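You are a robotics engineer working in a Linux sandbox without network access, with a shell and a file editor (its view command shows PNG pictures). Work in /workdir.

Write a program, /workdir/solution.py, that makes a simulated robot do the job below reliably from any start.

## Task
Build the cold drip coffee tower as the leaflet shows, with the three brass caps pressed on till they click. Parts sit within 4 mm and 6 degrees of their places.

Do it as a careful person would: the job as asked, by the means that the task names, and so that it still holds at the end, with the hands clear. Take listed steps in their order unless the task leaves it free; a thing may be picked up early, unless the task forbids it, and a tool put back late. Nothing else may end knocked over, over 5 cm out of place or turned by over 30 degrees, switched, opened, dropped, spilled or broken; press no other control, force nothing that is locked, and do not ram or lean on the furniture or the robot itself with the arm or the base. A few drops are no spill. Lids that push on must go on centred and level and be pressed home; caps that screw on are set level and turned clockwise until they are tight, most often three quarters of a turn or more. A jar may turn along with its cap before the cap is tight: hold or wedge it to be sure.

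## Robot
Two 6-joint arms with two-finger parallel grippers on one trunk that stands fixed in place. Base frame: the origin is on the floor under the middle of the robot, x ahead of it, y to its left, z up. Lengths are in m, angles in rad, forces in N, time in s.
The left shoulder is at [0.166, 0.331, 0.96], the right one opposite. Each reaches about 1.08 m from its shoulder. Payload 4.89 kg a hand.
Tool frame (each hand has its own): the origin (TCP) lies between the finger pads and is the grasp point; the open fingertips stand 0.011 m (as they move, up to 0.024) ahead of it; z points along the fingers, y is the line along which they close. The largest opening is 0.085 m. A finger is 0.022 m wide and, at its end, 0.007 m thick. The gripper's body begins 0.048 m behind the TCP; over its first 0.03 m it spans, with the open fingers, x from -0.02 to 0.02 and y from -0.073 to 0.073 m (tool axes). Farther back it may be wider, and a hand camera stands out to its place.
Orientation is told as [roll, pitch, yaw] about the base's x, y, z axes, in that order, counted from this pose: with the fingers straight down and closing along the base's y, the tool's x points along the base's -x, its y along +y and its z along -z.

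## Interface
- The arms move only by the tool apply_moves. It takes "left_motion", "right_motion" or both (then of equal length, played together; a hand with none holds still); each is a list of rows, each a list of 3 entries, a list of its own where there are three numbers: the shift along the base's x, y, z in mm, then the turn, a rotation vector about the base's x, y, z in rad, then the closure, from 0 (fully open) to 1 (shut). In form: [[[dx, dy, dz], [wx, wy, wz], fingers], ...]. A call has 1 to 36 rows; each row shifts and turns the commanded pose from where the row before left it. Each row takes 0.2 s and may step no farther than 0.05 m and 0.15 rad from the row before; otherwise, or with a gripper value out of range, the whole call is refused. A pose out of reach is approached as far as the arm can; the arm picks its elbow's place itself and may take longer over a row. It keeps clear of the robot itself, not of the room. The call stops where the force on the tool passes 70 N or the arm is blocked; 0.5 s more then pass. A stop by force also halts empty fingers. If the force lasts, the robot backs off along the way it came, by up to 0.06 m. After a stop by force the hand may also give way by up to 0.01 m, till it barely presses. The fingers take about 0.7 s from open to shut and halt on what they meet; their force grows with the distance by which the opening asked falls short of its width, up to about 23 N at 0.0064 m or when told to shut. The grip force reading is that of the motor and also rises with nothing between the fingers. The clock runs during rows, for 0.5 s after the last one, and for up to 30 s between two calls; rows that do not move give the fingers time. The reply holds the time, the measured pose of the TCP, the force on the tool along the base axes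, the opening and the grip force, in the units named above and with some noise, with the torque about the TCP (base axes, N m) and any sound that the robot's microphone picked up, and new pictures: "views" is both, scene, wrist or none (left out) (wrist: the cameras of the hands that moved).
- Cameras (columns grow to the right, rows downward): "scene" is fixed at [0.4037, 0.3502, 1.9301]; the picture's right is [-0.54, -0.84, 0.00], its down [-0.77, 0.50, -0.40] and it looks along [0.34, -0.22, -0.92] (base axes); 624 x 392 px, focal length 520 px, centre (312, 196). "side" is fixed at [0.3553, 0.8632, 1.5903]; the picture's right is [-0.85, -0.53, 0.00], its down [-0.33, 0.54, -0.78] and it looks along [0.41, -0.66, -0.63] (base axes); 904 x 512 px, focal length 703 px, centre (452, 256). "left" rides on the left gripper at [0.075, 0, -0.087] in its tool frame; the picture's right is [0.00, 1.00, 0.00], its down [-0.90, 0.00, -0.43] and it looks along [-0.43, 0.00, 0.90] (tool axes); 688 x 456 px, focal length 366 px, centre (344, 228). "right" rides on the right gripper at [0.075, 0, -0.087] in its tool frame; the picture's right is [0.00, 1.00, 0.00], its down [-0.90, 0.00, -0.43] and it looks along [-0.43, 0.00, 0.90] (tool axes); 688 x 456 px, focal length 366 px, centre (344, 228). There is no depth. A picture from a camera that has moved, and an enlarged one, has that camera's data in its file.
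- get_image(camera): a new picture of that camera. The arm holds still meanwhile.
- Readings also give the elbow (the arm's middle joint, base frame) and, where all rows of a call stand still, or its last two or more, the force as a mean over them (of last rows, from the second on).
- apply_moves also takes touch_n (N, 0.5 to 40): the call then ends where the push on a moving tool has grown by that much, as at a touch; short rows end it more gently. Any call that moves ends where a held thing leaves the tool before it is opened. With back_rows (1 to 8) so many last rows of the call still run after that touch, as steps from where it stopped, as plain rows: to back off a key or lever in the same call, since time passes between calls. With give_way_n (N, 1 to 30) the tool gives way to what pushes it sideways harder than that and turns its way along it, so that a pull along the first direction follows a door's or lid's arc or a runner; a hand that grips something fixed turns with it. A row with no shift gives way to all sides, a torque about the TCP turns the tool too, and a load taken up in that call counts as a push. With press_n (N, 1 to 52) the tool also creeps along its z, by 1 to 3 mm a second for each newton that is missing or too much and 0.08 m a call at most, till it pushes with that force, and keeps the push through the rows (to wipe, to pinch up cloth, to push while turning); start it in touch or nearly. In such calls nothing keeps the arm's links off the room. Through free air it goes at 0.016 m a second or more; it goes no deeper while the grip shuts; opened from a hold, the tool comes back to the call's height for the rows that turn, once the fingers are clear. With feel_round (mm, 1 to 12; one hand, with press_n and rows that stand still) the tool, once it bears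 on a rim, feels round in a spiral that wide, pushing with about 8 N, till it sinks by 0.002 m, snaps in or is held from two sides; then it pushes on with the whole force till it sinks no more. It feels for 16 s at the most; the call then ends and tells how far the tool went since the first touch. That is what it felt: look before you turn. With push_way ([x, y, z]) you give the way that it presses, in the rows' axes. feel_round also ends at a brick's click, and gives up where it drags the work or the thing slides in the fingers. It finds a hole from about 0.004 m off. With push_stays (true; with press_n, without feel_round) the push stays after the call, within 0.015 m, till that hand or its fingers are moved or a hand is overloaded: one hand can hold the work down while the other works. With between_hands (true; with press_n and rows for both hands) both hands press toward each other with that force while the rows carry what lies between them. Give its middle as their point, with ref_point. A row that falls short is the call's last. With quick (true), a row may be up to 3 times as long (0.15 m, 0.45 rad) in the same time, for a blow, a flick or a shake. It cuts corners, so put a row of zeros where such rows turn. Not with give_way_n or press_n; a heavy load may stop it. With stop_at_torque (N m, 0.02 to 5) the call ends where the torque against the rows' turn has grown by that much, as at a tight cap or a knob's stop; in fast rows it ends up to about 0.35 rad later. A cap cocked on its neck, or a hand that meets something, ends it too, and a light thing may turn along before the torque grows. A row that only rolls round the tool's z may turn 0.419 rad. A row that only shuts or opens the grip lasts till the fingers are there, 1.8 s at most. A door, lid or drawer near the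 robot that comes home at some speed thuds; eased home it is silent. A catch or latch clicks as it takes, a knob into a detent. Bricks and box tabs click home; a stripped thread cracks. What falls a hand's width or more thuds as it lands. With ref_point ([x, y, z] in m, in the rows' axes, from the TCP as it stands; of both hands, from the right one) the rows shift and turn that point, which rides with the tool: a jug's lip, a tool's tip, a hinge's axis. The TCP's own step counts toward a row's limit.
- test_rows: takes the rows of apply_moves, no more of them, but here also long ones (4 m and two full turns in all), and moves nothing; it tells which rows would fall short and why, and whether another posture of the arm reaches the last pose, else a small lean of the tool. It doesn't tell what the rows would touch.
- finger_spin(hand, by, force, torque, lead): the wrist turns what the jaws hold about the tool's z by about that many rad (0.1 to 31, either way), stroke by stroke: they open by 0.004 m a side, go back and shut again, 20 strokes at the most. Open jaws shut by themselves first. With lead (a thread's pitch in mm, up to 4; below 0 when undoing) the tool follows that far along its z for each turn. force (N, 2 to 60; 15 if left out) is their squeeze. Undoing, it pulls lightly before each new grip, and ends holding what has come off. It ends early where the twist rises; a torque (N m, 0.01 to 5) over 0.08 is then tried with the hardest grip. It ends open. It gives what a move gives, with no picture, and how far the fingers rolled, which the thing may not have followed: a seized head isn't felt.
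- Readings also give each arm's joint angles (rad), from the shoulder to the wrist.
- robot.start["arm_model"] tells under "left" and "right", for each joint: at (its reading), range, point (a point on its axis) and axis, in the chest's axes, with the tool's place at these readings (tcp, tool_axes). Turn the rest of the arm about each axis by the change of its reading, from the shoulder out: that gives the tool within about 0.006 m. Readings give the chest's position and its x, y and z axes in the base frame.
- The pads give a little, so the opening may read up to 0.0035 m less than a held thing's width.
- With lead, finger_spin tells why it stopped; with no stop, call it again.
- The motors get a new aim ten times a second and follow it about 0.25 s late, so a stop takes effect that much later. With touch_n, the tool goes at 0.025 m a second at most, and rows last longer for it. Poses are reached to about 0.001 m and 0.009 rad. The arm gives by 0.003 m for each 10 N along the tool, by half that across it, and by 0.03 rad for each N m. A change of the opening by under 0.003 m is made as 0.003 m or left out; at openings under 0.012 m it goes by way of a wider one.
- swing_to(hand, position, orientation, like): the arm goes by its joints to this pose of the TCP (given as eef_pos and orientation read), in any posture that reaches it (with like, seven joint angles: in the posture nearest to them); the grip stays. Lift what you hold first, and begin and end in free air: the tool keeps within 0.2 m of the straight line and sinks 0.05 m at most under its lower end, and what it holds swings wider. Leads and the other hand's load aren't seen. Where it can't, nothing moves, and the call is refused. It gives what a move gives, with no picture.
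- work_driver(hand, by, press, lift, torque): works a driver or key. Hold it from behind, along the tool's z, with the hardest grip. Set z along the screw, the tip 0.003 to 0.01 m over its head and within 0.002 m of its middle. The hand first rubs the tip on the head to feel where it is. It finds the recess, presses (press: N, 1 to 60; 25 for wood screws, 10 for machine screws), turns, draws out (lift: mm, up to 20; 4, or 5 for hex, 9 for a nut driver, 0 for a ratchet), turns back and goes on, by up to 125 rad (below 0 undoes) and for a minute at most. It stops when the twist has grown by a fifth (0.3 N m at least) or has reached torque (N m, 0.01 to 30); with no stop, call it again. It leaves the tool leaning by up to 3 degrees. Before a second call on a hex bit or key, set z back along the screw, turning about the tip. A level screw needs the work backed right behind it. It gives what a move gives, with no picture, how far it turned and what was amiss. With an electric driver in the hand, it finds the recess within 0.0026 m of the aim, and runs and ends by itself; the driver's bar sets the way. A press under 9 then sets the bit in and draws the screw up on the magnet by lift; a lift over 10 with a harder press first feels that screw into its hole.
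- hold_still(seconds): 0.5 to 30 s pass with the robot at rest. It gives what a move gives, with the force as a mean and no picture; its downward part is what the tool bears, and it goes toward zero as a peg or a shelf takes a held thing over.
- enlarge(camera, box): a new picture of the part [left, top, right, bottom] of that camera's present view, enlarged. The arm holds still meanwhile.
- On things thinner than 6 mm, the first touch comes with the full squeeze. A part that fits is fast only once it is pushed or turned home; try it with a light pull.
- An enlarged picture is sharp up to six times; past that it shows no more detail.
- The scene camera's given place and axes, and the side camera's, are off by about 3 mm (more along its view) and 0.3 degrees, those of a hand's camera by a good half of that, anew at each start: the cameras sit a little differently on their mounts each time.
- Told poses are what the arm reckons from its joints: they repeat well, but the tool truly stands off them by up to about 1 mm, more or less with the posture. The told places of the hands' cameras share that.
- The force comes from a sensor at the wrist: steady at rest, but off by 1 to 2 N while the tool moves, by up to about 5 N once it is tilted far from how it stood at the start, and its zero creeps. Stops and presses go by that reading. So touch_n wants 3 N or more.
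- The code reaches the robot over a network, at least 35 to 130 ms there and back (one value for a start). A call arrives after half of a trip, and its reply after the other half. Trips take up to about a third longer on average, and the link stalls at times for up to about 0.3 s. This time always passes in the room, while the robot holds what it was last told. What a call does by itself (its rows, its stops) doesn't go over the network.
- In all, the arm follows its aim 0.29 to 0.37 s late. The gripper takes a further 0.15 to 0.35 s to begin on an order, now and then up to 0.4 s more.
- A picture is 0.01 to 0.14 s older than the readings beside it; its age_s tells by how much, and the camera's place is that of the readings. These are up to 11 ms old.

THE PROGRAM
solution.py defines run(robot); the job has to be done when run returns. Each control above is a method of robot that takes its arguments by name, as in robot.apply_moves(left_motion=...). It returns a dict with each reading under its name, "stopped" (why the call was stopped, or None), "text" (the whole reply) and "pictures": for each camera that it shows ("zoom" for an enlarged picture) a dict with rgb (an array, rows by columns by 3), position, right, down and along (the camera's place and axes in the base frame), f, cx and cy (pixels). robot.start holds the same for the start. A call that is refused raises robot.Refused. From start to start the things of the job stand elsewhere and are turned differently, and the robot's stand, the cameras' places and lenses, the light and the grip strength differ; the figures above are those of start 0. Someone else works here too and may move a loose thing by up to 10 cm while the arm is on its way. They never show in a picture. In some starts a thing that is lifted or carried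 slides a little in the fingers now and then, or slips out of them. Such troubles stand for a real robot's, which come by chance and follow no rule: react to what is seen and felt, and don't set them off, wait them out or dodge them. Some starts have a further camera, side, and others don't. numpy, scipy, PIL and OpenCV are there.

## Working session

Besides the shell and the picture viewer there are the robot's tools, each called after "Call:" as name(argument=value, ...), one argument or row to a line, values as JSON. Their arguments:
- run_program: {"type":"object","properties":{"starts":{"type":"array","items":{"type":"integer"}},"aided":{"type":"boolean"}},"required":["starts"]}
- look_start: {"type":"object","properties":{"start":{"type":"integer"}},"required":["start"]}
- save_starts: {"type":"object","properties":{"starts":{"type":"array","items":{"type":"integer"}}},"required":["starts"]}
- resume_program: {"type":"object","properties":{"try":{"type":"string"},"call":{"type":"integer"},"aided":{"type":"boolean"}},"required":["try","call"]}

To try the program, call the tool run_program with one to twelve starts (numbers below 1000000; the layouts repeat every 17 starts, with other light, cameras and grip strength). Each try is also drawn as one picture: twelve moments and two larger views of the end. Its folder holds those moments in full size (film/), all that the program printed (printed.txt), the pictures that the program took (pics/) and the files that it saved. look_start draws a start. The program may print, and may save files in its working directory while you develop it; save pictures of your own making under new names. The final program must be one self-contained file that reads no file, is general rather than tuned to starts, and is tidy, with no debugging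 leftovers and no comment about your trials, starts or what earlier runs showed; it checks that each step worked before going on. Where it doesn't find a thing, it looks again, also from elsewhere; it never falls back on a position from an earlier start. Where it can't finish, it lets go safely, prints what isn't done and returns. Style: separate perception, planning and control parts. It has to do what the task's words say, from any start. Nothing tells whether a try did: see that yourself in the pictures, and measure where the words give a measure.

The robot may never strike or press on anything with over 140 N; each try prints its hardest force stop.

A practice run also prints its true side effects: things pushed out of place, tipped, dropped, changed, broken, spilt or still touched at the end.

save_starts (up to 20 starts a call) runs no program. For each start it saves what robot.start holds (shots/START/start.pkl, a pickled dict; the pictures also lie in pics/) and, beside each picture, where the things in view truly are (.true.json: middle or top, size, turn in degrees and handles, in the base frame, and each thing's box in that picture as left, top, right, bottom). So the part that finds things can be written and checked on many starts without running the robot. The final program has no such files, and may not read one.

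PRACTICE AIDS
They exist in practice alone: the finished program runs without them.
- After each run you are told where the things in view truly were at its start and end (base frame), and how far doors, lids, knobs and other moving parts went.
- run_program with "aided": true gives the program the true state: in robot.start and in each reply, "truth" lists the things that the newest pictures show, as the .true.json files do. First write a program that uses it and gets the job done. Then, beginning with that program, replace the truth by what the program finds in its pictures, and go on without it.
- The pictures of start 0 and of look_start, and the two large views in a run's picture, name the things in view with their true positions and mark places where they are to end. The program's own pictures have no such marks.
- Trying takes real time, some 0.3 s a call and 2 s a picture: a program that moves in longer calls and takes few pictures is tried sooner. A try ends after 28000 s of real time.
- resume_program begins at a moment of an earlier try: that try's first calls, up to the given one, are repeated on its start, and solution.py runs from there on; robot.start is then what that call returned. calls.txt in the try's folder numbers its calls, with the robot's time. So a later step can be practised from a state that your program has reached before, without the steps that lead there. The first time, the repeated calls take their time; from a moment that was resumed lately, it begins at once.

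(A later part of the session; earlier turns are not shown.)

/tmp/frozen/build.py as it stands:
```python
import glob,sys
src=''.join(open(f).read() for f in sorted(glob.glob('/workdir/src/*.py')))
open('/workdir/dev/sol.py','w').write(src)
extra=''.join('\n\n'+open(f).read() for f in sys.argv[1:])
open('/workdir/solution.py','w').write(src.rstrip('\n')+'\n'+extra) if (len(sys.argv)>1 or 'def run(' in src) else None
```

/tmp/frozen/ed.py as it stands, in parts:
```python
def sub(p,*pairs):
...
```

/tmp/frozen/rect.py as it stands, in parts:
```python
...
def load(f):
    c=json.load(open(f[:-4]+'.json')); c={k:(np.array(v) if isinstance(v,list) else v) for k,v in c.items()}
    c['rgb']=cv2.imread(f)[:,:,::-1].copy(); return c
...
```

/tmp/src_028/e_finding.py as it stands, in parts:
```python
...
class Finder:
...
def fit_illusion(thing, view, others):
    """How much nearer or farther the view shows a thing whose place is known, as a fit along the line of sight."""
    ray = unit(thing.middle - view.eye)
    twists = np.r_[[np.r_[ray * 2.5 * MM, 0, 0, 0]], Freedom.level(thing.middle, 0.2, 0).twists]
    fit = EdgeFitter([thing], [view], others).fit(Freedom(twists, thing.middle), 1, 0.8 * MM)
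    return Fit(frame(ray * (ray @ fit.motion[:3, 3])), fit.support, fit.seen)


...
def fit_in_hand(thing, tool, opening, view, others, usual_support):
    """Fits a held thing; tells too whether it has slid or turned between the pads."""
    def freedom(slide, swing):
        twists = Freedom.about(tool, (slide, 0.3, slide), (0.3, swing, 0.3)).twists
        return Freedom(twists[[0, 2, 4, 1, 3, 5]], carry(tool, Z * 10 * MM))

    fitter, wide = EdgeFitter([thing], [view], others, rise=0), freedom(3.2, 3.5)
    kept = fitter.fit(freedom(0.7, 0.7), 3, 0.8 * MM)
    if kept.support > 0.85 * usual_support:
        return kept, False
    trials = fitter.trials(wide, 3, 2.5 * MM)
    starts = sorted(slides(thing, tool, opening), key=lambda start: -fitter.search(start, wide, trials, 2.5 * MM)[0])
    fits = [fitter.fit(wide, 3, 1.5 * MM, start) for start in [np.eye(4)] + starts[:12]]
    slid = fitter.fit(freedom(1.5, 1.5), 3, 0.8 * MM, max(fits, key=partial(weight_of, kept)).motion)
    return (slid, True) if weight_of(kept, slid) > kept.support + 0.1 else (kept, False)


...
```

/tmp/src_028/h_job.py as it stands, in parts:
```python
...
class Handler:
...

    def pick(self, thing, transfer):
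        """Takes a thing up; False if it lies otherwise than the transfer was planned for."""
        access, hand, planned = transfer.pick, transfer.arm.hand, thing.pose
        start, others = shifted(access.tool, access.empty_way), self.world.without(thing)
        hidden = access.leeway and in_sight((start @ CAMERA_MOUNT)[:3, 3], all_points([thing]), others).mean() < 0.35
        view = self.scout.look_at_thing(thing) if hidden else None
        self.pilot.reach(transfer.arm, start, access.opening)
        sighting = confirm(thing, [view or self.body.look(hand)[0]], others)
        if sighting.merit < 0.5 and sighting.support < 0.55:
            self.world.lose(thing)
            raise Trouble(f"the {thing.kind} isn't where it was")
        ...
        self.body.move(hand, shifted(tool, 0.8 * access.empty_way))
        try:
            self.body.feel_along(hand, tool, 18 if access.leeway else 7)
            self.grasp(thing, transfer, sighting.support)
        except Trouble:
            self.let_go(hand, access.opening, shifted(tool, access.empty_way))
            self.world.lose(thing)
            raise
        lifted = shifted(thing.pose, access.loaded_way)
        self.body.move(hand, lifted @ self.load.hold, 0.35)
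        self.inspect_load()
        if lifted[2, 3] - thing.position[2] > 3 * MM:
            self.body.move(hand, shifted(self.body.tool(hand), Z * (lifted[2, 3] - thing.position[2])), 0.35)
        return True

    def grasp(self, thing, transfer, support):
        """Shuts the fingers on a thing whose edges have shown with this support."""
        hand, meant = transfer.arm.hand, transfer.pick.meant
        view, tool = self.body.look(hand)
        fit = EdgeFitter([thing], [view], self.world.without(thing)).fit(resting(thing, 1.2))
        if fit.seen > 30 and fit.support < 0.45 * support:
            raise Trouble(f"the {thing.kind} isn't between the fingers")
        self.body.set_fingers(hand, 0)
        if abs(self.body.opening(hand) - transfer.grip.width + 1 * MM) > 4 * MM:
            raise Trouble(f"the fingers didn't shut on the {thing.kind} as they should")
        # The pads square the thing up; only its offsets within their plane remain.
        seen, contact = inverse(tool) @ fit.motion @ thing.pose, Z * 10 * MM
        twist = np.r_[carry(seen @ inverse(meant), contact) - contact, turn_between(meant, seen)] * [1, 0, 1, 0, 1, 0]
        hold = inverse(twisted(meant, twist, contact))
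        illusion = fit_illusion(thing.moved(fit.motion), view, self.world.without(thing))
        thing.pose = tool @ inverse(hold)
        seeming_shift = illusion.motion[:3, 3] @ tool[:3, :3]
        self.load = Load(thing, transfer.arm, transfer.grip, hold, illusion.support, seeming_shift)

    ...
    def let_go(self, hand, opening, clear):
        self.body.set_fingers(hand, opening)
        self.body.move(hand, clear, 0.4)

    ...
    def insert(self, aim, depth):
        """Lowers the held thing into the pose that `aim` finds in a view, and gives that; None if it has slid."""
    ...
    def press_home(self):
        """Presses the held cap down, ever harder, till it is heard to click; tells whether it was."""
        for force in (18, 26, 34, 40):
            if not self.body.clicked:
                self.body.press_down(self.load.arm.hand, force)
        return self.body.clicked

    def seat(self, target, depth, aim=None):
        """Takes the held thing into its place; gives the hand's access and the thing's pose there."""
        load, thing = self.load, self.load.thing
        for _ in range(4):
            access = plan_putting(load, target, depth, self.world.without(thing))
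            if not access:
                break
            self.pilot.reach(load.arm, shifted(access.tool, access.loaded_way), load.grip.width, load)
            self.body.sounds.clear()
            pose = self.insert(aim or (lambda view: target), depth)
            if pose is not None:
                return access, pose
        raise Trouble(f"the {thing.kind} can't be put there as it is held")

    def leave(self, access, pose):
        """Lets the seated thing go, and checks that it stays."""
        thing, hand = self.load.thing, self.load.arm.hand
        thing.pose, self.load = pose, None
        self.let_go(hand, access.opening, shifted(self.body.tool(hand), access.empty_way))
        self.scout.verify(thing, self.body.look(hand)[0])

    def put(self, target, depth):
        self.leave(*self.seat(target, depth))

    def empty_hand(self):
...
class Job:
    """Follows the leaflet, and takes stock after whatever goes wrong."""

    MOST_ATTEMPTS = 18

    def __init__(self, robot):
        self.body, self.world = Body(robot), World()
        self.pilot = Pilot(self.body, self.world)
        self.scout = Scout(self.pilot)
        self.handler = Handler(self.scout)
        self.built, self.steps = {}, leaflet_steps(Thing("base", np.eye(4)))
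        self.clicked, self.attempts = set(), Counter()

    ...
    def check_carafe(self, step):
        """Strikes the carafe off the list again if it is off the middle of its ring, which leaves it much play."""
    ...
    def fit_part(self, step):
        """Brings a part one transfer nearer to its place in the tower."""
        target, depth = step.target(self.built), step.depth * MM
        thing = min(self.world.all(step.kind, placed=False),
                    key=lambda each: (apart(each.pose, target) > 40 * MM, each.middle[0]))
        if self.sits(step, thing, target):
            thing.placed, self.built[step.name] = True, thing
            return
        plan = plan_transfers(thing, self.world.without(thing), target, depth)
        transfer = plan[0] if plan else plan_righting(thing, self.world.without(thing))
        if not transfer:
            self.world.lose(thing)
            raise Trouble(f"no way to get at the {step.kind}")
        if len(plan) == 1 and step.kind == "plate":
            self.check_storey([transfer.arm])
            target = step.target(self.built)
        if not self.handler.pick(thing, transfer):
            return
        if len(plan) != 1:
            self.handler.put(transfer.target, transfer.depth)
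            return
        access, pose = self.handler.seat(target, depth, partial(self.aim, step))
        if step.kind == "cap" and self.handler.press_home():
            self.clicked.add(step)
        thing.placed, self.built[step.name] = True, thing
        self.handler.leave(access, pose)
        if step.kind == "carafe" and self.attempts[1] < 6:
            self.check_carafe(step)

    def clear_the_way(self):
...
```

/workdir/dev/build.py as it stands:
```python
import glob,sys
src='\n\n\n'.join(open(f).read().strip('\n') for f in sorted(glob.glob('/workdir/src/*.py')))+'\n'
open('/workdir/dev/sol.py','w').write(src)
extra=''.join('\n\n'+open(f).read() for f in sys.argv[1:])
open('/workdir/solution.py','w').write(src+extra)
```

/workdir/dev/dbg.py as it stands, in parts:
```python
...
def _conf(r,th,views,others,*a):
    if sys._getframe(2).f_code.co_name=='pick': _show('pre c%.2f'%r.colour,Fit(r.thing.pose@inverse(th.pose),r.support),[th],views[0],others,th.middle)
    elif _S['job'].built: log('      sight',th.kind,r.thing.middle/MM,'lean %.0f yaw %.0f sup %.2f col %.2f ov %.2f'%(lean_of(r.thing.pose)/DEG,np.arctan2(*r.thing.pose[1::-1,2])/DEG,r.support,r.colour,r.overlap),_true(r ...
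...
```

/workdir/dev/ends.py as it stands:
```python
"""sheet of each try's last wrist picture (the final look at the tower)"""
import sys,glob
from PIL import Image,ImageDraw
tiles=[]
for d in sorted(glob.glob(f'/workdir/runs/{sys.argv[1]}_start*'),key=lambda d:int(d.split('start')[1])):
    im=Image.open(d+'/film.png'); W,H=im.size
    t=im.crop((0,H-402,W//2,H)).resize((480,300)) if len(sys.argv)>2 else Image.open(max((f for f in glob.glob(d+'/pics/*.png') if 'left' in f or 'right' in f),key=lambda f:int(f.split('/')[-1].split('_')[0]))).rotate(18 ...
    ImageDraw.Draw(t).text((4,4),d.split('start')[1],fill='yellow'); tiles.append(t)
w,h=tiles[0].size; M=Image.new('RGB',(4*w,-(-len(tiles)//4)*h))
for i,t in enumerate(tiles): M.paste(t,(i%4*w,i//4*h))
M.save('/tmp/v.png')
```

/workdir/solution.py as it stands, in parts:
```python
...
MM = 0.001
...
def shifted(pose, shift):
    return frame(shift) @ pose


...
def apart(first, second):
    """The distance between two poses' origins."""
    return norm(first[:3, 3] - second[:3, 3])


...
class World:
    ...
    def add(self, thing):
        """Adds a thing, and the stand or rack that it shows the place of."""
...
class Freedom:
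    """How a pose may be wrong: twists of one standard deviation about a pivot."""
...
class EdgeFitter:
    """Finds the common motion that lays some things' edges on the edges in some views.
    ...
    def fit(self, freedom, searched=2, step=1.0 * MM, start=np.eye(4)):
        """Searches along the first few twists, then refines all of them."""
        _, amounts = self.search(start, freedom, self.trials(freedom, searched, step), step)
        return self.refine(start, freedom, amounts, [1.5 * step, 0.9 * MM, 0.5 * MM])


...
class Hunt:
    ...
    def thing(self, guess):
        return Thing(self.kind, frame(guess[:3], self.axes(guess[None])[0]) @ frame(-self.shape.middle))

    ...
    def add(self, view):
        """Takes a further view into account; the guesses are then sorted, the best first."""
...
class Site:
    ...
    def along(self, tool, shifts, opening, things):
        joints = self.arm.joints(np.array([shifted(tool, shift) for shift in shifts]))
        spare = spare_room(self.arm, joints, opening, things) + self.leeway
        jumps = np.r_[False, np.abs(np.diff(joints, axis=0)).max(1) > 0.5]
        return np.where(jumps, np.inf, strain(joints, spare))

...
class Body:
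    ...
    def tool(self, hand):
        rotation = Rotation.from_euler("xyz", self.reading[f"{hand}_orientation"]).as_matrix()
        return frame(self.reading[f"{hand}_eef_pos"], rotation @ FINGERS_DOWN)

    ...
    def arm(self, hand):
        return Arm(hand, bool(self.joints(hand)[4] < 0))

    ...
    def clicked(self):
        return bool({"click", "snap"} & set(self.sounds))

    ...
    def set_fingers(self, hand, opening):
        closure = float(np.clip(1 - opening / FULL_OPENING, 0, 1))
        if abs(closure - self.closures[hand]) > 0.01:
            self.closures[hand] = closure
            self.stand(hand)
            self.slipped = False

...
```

View /tmp/v.png

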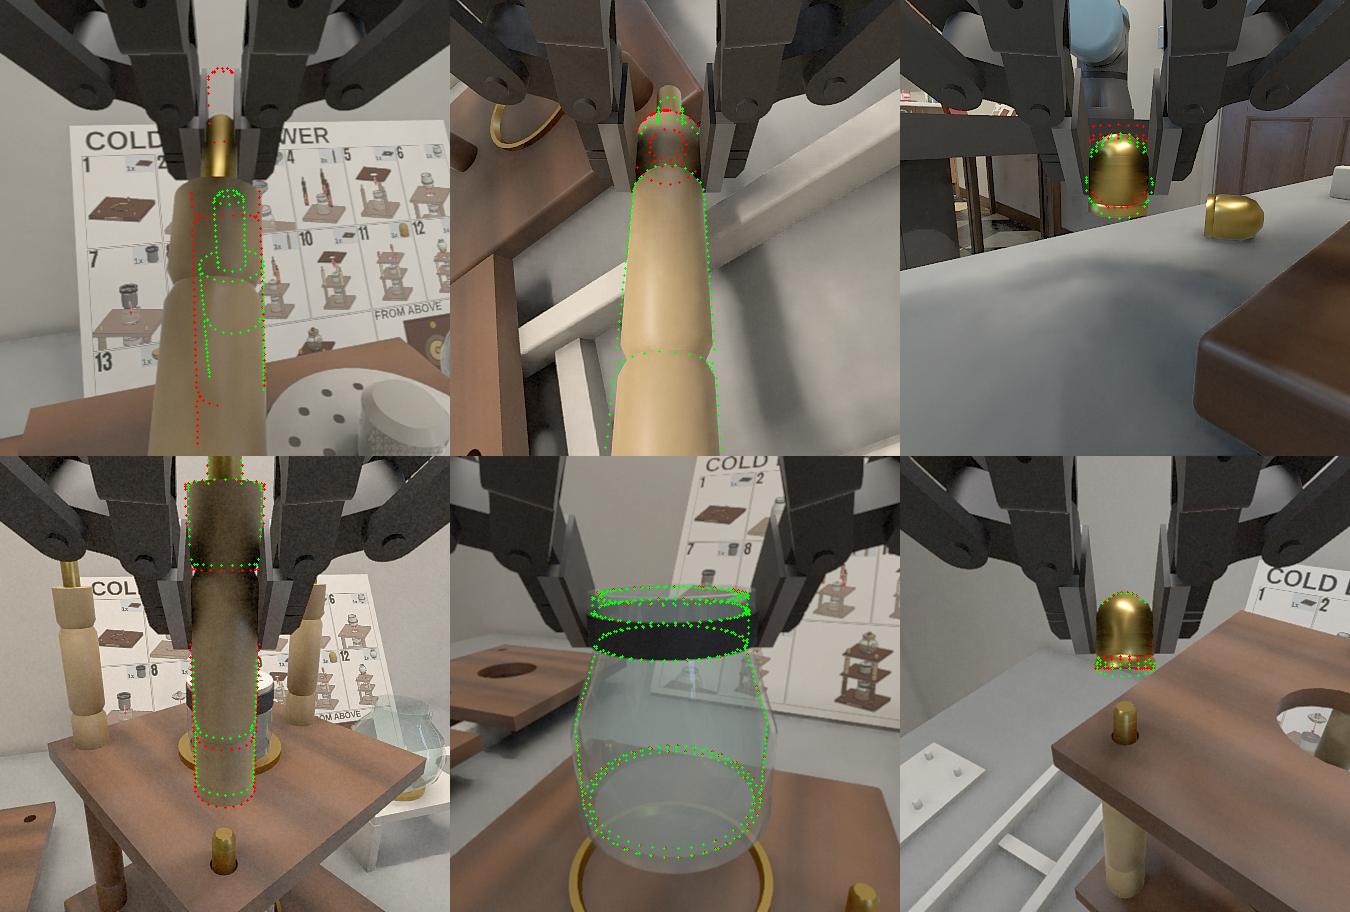

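```bash
cd /workdir; python - <<'E'
import sys; sys.path.insert(0,'dev')
from ed import sub
sub('src/e_finding.py',
('fit = EdgeFitter([thing], [view], others).fit(Freedom(twists, thing.middle), 1, 0.8 * MM)','fit = EdgeFitter([thing], [view], others, shared=True).fit(Freedom(twists, thing.middle), 1, 0.8 * MM)'),
('EdgeFitter([thing], [view], others, rise=0), freedom(3.2, 3.5)','EdgeFitter([thing], [view], others, rise=0, shared=True), freedom(3.2, 3.5)'))
sub('src/h_job.py',
('''    def pick(self, thing, transfer):
        """Takes a thing up; False if it lies otherwise than the transfer was planned for."""
''','''    def take(self, thing, transfer):
        """Takes hold of a thing; False if it lies otherwise than the transfer was planned for."""
'''),
('''            raise
        lifted = shifted(thing.pose, access.loaded_way)
''','''            raise
        return True

    def pick(self, thing, transfer):
        """Like take, and lifts the thing too."""
        if not self.take(thing, transfer):
            return False
        hand, lifted = transfer.arm.hand, shifted(thing.pose, transfer.pick.loaded_way)
'''),
('''        thing, hand = self.load.thing, self.load.arm.hand
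        thing.pose, self.load = pose, None
        self.let_go(hand, access.opening, shifted(self.body.tool(hand), access.empty_way))
''','''        thing, hand = self.load.thing, self.load.arm.hand
        sunk = (pose @ self.load.hold - self.body.tool(hand))[2, 3]
        thing.pose, self.load = pose, None
        # Fingers that have slid down the thing may lie on what bears it, and would drag that along.
        if sunk > 1.5 * MM:
            self.let_go(hand, access.opening, shifted(self.body.tool(hand), Z * (sunk + 1.5 * MM)))
        self.let_go(hand, access.opening, shifted(self.body.tool(hand), access.empty_way))
'''),
('''        if not self.handler.pick(thing, transfer):
            return
        if len(plan) != 1:
            self.handler.put(transfer.target, transfer.depth)
            return
        access, pose = self.handler.seat(target, depth, partial(self.aim, step))
        if step.kind == "cap" and self.handler.press_home():
            self.clicked.add(step)
        thing.placed, self.built[step.name] = True, thing
        self.handler.leave(access, pose)
        if step.kind == "carafe" and self.attempts[1] < 6:
            self.check_carafe(step)
''','''        if step.kind == "cap" and len(plan) == 1 and apart(thing.pose, target) < 4 * MM:
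            if self.handler.take(thing, transfer):
                self.settle(step, thing, transfer.pick, target)
        elif self.handler.pick(thing, transfer):
            if len(plan) == 1:
                self.settle(step, thing, *self.handler.seat(target, depth, partial(self.aim, step)))
            else:
                self.handler.put(transfer.target, transfer.depth)

    def settle(self, step, thing, access, pose):
        """Finishes a step whose part the hand holds in its place; a cap that doesn't click is pressed anew later."""
        if step.kind == "cap":
            self.pressings[step] += 1
            if self.handler.press_home():
                self.clicked.add(step)
        if step.kind != "cap" or step in self.clicked or self.pressings[step] >= self.MOST_PRESSINGS:
            thing.placed, self.built[step.name] = True, thing
        self.handler.leave(access, pose)
        if step.kind == "carafe" and self.attempts[1] < 6:
            self.check_carafe(step)
'''),
('    MOST_ATTEMPTS = 18\n','    MOST_ATTEMPTS, MOST_PRESSINGS = 18, 3\n'),
('self.clicked, self.attempts = set(), Counter()','self.clicked, self.pressings, self.attempts = set(), Counter(), Counter()'),
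('''        self.body.set_fingers(hand, 0)
        if abs(''','''        self.body.sounds.clear()
        self.body.set_fingers(hand, 0)
        if abs('''),
)
E
sed -i "s/if sys._getframe(2).f_code.co_name=='pick'/if sys._getframe(2).f_code.co_name=='take'/" dev/dbg.py
python dev/build.py dev/dbg.py; python - <<'E'
import pickle
s=pickle.load(open('/workdir/runs/028_start59/state281.pkl','rb'))
print(s['built'])
i=s['built'].pop('cap 2'); k,p,_=s['things'][i]; s['things'][i]=(k,p,False)
pickle.dump(s,open('/tmp/state281.pkl','wb'))
E
grep -n RESUME solution.py | head
```

```text
{'base': 0, 'carafe': 19, 'funnel': 15, 'long post 2': 10, 'long post 0': 12, 'long post 1': 11, 'lower plate': 3, 'chamber': 18, 'sieve': 17, 'spreader': 21, 'short post 2': 9, 'short post 0': 8, 'short post 1': 7, 'upper plate': 1, 'cap 2': 24}
2908:RESUME=None
2910:    j=_S['job']; s=pickle.load(open(RESUME,'rb')); self.world.things[:]=[Thing(*t) for t in s['things']]
2914:    if RESUME: Scout.survey=_resume
```

```bash
cd /workdir; sed -i "s#^RESUME=None#RESUME='/tmp/state281.pkl'#" solution.py
```

```text
(no output)
```

Call:
resume_program(
  try="028_start59",
  call=281,
)

```text
start 59: the program ran to its end; ended at 990 s after 107 calls; force stops 0; side effects: none; picture: runs/030_start59/film.png
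truly, at the start (base frame, m): tower base middle [0.858, 0.055, 0.757], turned -97.0 degrees; long post middle [0.775, 0.49, 0.831], turned -90.0 degrees; short post middle [0.775, 0.43, 0.816], turned -90.0 degrees; long post middle [0.835, 0.49, 0.831], turned -90.0 degrees; short post middle [0.835, 0.43, 0.816], turned -90.0 degrees; long post middle [0.895, 0.49, 0.831], turned -90.0 degrees; short post middle [0.895, 0.43, 0.816], turned -90.0 degrees; tower plate middle [0.75, 0.27, 0.771], turned -90.0 degrees; tower plate middle [0.96, 0.27, 0.771], turned 90.0 degrees; carafe middle [0.806, -0.237, 0.781], turned -65.0 degrees; drip funnel middle [0.95, -0.35, 0.808], turned -90.0 degrees; coffee chamber middle [0.95, -0.265, 0.801], turned -90.0 degrees; filter sieve middle [0.931, -0.478, 0.771], turned -131.0 degrees; drip spreader middle [0.682, -0.307, 0.752], turned 56.0 degrees; water globe middle [0.95, -0.165, 0.833], turned -90.0 degrees; globe stopper middle [0.827, -0.364, 0.749], turned 142.0 degrees
truly, at the end (base frame, m): tower base middle [0.858, 0.055, 0.757], turned -97.0 degrees; long post middle [0.931, 0.047, 0.841], turned -120.0 degrees; short post middle [0.931, 0.046, 0.973], turned -116.0 degrees; long post middle [0.801, 0.132, 0.841], turned -67.0 degrees; short post middle [0.801, 0.132, 0.973], turned -115.0 degrees; long post middle [0.785, -0.007, 0.841], turned -80.0 degrees; short post middle [0.785, -0.007, 0.973], turned -125.0 degrees; tower plate middle [0.858, 0.054, 0.901], turned -97.0 degrees; tower plate middle [0.859, 0.056, 1.018], turned -97.0 degrees; carafe middle [0.859, 0.055, 0.801], turned -45.0 degrees; drip funnel middle [0.859, 0.054, 0.836], turned -35.0 degrees; coffee chamber middle [0.859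, 0.054, 0.902], turned -96.0 degrees; filter sieve middle [0.859, 0.055, 0.923], turned 175.0 degrees; drip spreader middle [0.859, 0.055, 0.959], turned 86.0 degrees; water globe middle [0.86, 0.055, 1.051], turned -68.0 degrees; globe stopper middle [0.859, 0.054, 1.113], turned 172.0 degrees
built 19 t=990
```

```bash
cd /workdir; head -50 runs/030_start59/log.txt | cut -c1-170; python dev/build.py dev/dbg.py; cp runs/028_start51/state306.pkl /tmp/; sed -i "s#^RESUME=None#RESUME='/tmp/state306.pkl'#" solution.py
```

```text
STEP cap 1 #0 t=0 real=980 cpu=1
  plan cap [ 816.3 -153.2  751. ] r90/h15/4.4
      pre c0.97 right1 cap 1 d [ 0.7  0.5 -0. ] w0.6 sup 0.73 n 0 lean 90.0 
      grasp right2 cap 1 d [-0.1  0.4  0. ] w0.7 sup 0.80 n 87 lean 90.0 
    shut #7 22.1 30.0
      fit_illusion right2 cap 1 d [ 0.   0.6 -0.9] w0.0 sup 0.85 n 61 lean 90.0 
      hand right3 cap 1 d [-0.  -0.  -0.2] w0.0 sup 0.85 n 50 lean 90.0 
      hand right4 cap 1 d [ 0.   0.1 -0.1] w0.1 sup 0.83 n 50 lean 0.2 
      fit_bearers right4 plate 4 d [-0.5  0.3  0. ] w0.0 sup 0.86 n 231 lean 0.0 
      fit_bearers right4 short post 1 d [-0. -0.  0.] w0.0 sup 0.77 n 51 lean 0.0 
    #14 t=741 {'touch_n': 5} | stopped in row 17 (right hand): touch {} F [1.3, 3.6, 2.5] z 1041.0
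    lowered to 2.9 lateral [-0.1 -0.2]
    #15 t=743 {'touch_n': 10} | stopped in row 7 (right hand): touch {} F [1.7, 3.3, 3.3] z 1041.1
    lowered to 3.0 lateral [0.2 0.1]
    #16 t=747 {'touch_n': 18} | stopped in row 17 (right hand): touch {'heard': 'snap'} F [2.0, 3.6, 3.0] z 1039.4
      verify right5 cap 1 d [1.1 0.2 0. ] w0.0 sup 0.89 n 28 lean 0.0 
STEP cap 2 #19 t=752 real=1076 cpu=2
  plan cap [ 932.1   46.9 1038. ] l30/h31/3.2
      pre c0.73 left1 cap 1 d [-0.1 -1.5  0. ] w0.0 sup 0.53 n 0 lean 0.0 
      grasp left2 cap 1 d [ 2.5 -0.9  0. ] w0.0 sup 0.88 n 69 lean 0.0 
    shut #27 21.499999999999996 29.9
      fit_illusion left2 cap 1 d [-0.2  0.   0.1] w0.0 sup 0.92 n 49 lean 0.0 
    #28 t=777 {'touch_n': 18} | stopped in row 21 (left hand): touch {'heard': 'snap'} F [0.0, -1.8, 1.4] z 1053.0
      verify left3 cap 1 d [ 1.3 -1.1  0. ] w0.0 sup 0.88 n 69 lean 0.0 
STEP cap 0 #31 t=782 real=1128 cpu=3
  plan cap [ 842.  -100.1  751. ] r90/h15/4.8
      pre c0.92 right6 cap 1 d [1.3 0.7 0. ] w1.2 sup 0.74 n 0 lean 90.0 
      grasp right7 cap 1 d [-0.5 -0.2  0. ] w0.7 sup 0.85 n 87 lean 90.0 
    shut #38 22.1 29.5
      fit_illusion right7 cap 1 d [-0.2  0.4 -0.7] w0.0 sup 0.91 n 61 lean 90.0 
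      hand right8 cap 1 d [ 0.   0.  -0.1] w0.1 sup 0.86 n 50 lean 90.0 
      hand right9 cap 1 d [ 0.1 -0.   0.1] w0.0 sup 0.87 n 50 lean 0.5 
      fit_bearers right9 cap 6 d [-0.3 -0.1  0. ] w0.1 sup 0.82 n 177 lean 0.0 
      fit_bearers right9 short post 1 d [-0.1  0.   0. ] w0.0 sup 0.84 n 53 lean 0.0 
    #46 t=839 {'touch_n': 5} | stopped in row 18 (right hand): touch {} F [1.9, 3.6, 2.5] z 1040.0
    lowered to 1.5 lateral [-0.6 -0.3]
    #47 t=843 {'touch_n': 18} | stopped in row 19 (right hand): touch {'heard': 'snap'} F [1.6, 3.8, 2.5] z 1038.6
      verify right10 cap 1 d [ 0.6 -0.1  0. ] w0.0 sup 0.84 n 32 lean 0.0 
STEP globe #50 t=848 real=1274 cpu=16
  plan globe [ 948.8 -165.9  833. ] r30/h131/2.1
      pre c0.09 right11 globe 1 d [ 1.   0.3 -0. ] w0.0 sup 0.63 n 0 lean 0.0 
      grasp right12 globe 1 d [0. 0. 0.] w0.0 sup 0.55 n 320 lean 0.0 
    shut #57 54.1 30.1
      fit_illusion right12 globe 1 d [ 0.3  0.  -0.3] w0.0 sup 0.57 n 216 lean 0.0 
      hand right13 globe 1 d [-0.2 -0.4 -0.1] w0.2 sup 0.54 n 213 lean 0.2 
      hand right14 globe 1 d [-1.6 -0.2 -0.5] w0.6 sup 0.51 n 212 lean 0.7 
      fit_bearers right14 cap 9 d [-0.9  0.3  0. ] w0.1 sup 0.67 n 294 lean 0.0 
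      fit_bearers right14 plate 1 d [ 0. -0.  0.] w0.0 sup 0.85 n 91 lean 0.0 
    #63 t=881 {'touch_n': 5} | stopped in row 17 (right hand): touch {} F [0.4, 1.0, -0.2] z 1136.5
    lowered to 14.5 lateral [-1.   0.3]
```

Call:
resume_program(
  try="028_start51",
  call=306,
)

```text
start 51: the program ran to its end; ended at 996 s after 75 calls; force stops 0; side effects: none; picture: runs/031_start51/film.png
truly, at the start (base frame, m): tower base middle [0.841, 0.058, 0.757], turned -89.0 degrees; long post middle [0.775, 0.49, 0.831], turned -90.0 degrees; short post middle [0.775, 0.43, 0.816], turned -90.0 degrees; long post middle [0.835, 0.49, 0.831], turned -90.0 degrees; short post middle [0.835, 0.43, 0.816], turned -90.0 degrees; long post middle [0.895, 0.49, 0.831], turned -90.0 degrees; short post middle [0.895, 0.43, 0.816], turned -90.0 degrees; tower plate middle [0.75, 0.27, 0.771], turned -90.0 degrees; tower plate middle [0.96, 0.27, 0.771], turned 90.0 degrees; carafe middle [0.671, -0.061, 0.781], turned 166.0 degrees; drip funnel middle [0.95, -0.35, 0.808], turned -90.0 degrees; coffee chamber middle [0.783, -0.164, 0.78], turned -28.0 degrees; filter sieve middle [0.869, -0.29, 0.771], turned -26.0 degrees; drip spreader middle [0.8, -0.412, 0.752], turned 67.0 degrees; water globe middle [0.95, -0.165, 0.833], turned -90.0 degrees; globe stopper middle [0.643, -0.325, 0.749], turned -101.0 degrees
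truly, at the end (base frame, m): tower base middle [0.841, 0.058, 0.757], turned -89.0 degrees; long post middle [0.914, 0.06, 0.841], turned -120.0 degrees; short post middle [0.913, 0.06, 0.973], turned -119.0 degrees; long post middle [0.777, -0.013, 0.841], turned -80.0 degrees; short post middle [0.776, -0.013, 0.973], turned -124.0 degrees; long post middle [0.774, 0.127, 0.841], turned -70.0 degrees; short post middle [0.774, 0.127, 0.973], turned -115.0 degrees; tower plate middle [0.841, 0.058, 0.901], turned -89.0 degrees; tower plate middle [0.841, 0.059, 1.018], turned -89.0 degrees; drip funnel middle [0.843, 0.059, 0.836], turned -36.0 degrees; coffee chamber middle [0.842, 0.058, 0.902], turned -12.0 degrees; filter sieve middle [0.842, 0.058, 0.923], turned -1.0 degrees; drip spreader middle [0.842, 0.059, 0.959], turned 107.0 degrees; water globe middle [0.841, 0.059, 1.051], turned -65.0 degrees; globe stopper middle [0.842, 0.059, 1.113], turned -70.0 degrees; drip rod middle [0.842, 0.059, 1.081], turned -50.0 degrees
Not sure to be done: cap 1 wasn't heard to click.
Not sure to be done: cap 2 wasn't heard to click.
built 19 t=996
```

```bash
cd /workdir; head -20 runs/031_start51/log.txt | cut -c1-170; python dev/build.py dev/dbg.py
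```

```text
STEP cap 0 #0 t=0 real=1336 cpu=1
  plan cap [ 724.6 -406.9  751. ] r90/h15/4.6
      pre c0.95 right1 cap 1 d [ 0.1  0.8 -0. ] w4.9 sup 0.68 n 0 lean 90.0 
      grasp right2 cap 1 d [0.4 0.5 0. ] w1.0 sup 0.72 n 86 lean 90.0 
    shut #6 22.1 25.3
      fit_illusion right2 cap 1 d [ 0.6  0.9 -1.6] w0.0 sup 0.84 n 61 lean 90.0 
      hand right3 cap 1 d [-0.1  0.  -0.2] w0.1 sup 0.72 n 50 lean 90.1 
      hand right4 cap 1 d [0.1 0.  0.1] w0.1 sup 0.79 n 50 lean 0.3 
      fit_bearers right4 cap 6 d [-0.5 -0.7  0. ] w0.1 sup 0.72 n 184 lean 0.0 
      fit_bearers right4 short post 1 d [-0.2  0.   0. ] w0.0 sup 0.80 n 54 lean 0.0 
    #13 t=832 {'touch_n': 5} | stopped in row 18 (right hand): touch {} F [2.6, -3.4, -0.6] z 1040.3
    lowered to 1.7 lateral [-0.5 -0.3]
    #14 t=836 {'touch_n': 18} | stopped in row 18 (right hand): touch {'heard': 'snap'} F [2.2, -3.1, -0.8] z 1037.0
      verify right5 cap 1 d [-0.2 -0.6  0. ] w0.0 sup 0.80 n 30 lean 0.0 
STEP globe #18 t=842 real=1489 cpu=7
  plan globe [ 949.6 -166.7  833. ] r30/h131/2.1
      pre c0.09 right6 globe 1 d [0.6 0.8 0. ] w0.0 sup 0.56 n 0 lean 0.0 
      grasp right7 globe 1 d [0.1 0.3 0. ] w0.0 sup 0.50 n 320 lean 0.0 
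    shut #25 54.0 24.3
      fit_illusion right7 globe 1 d [ 0.5  0.  -0.4] w0.0 sup 0.52 n 216 lean 0.0 
```

```bash
cd /workdir; rm -rf /tmp/src_031; cp -r src /tmp/src_031; python dev/ends.py 028; grep -c RESUME=None solution.py
```

```text
1
```

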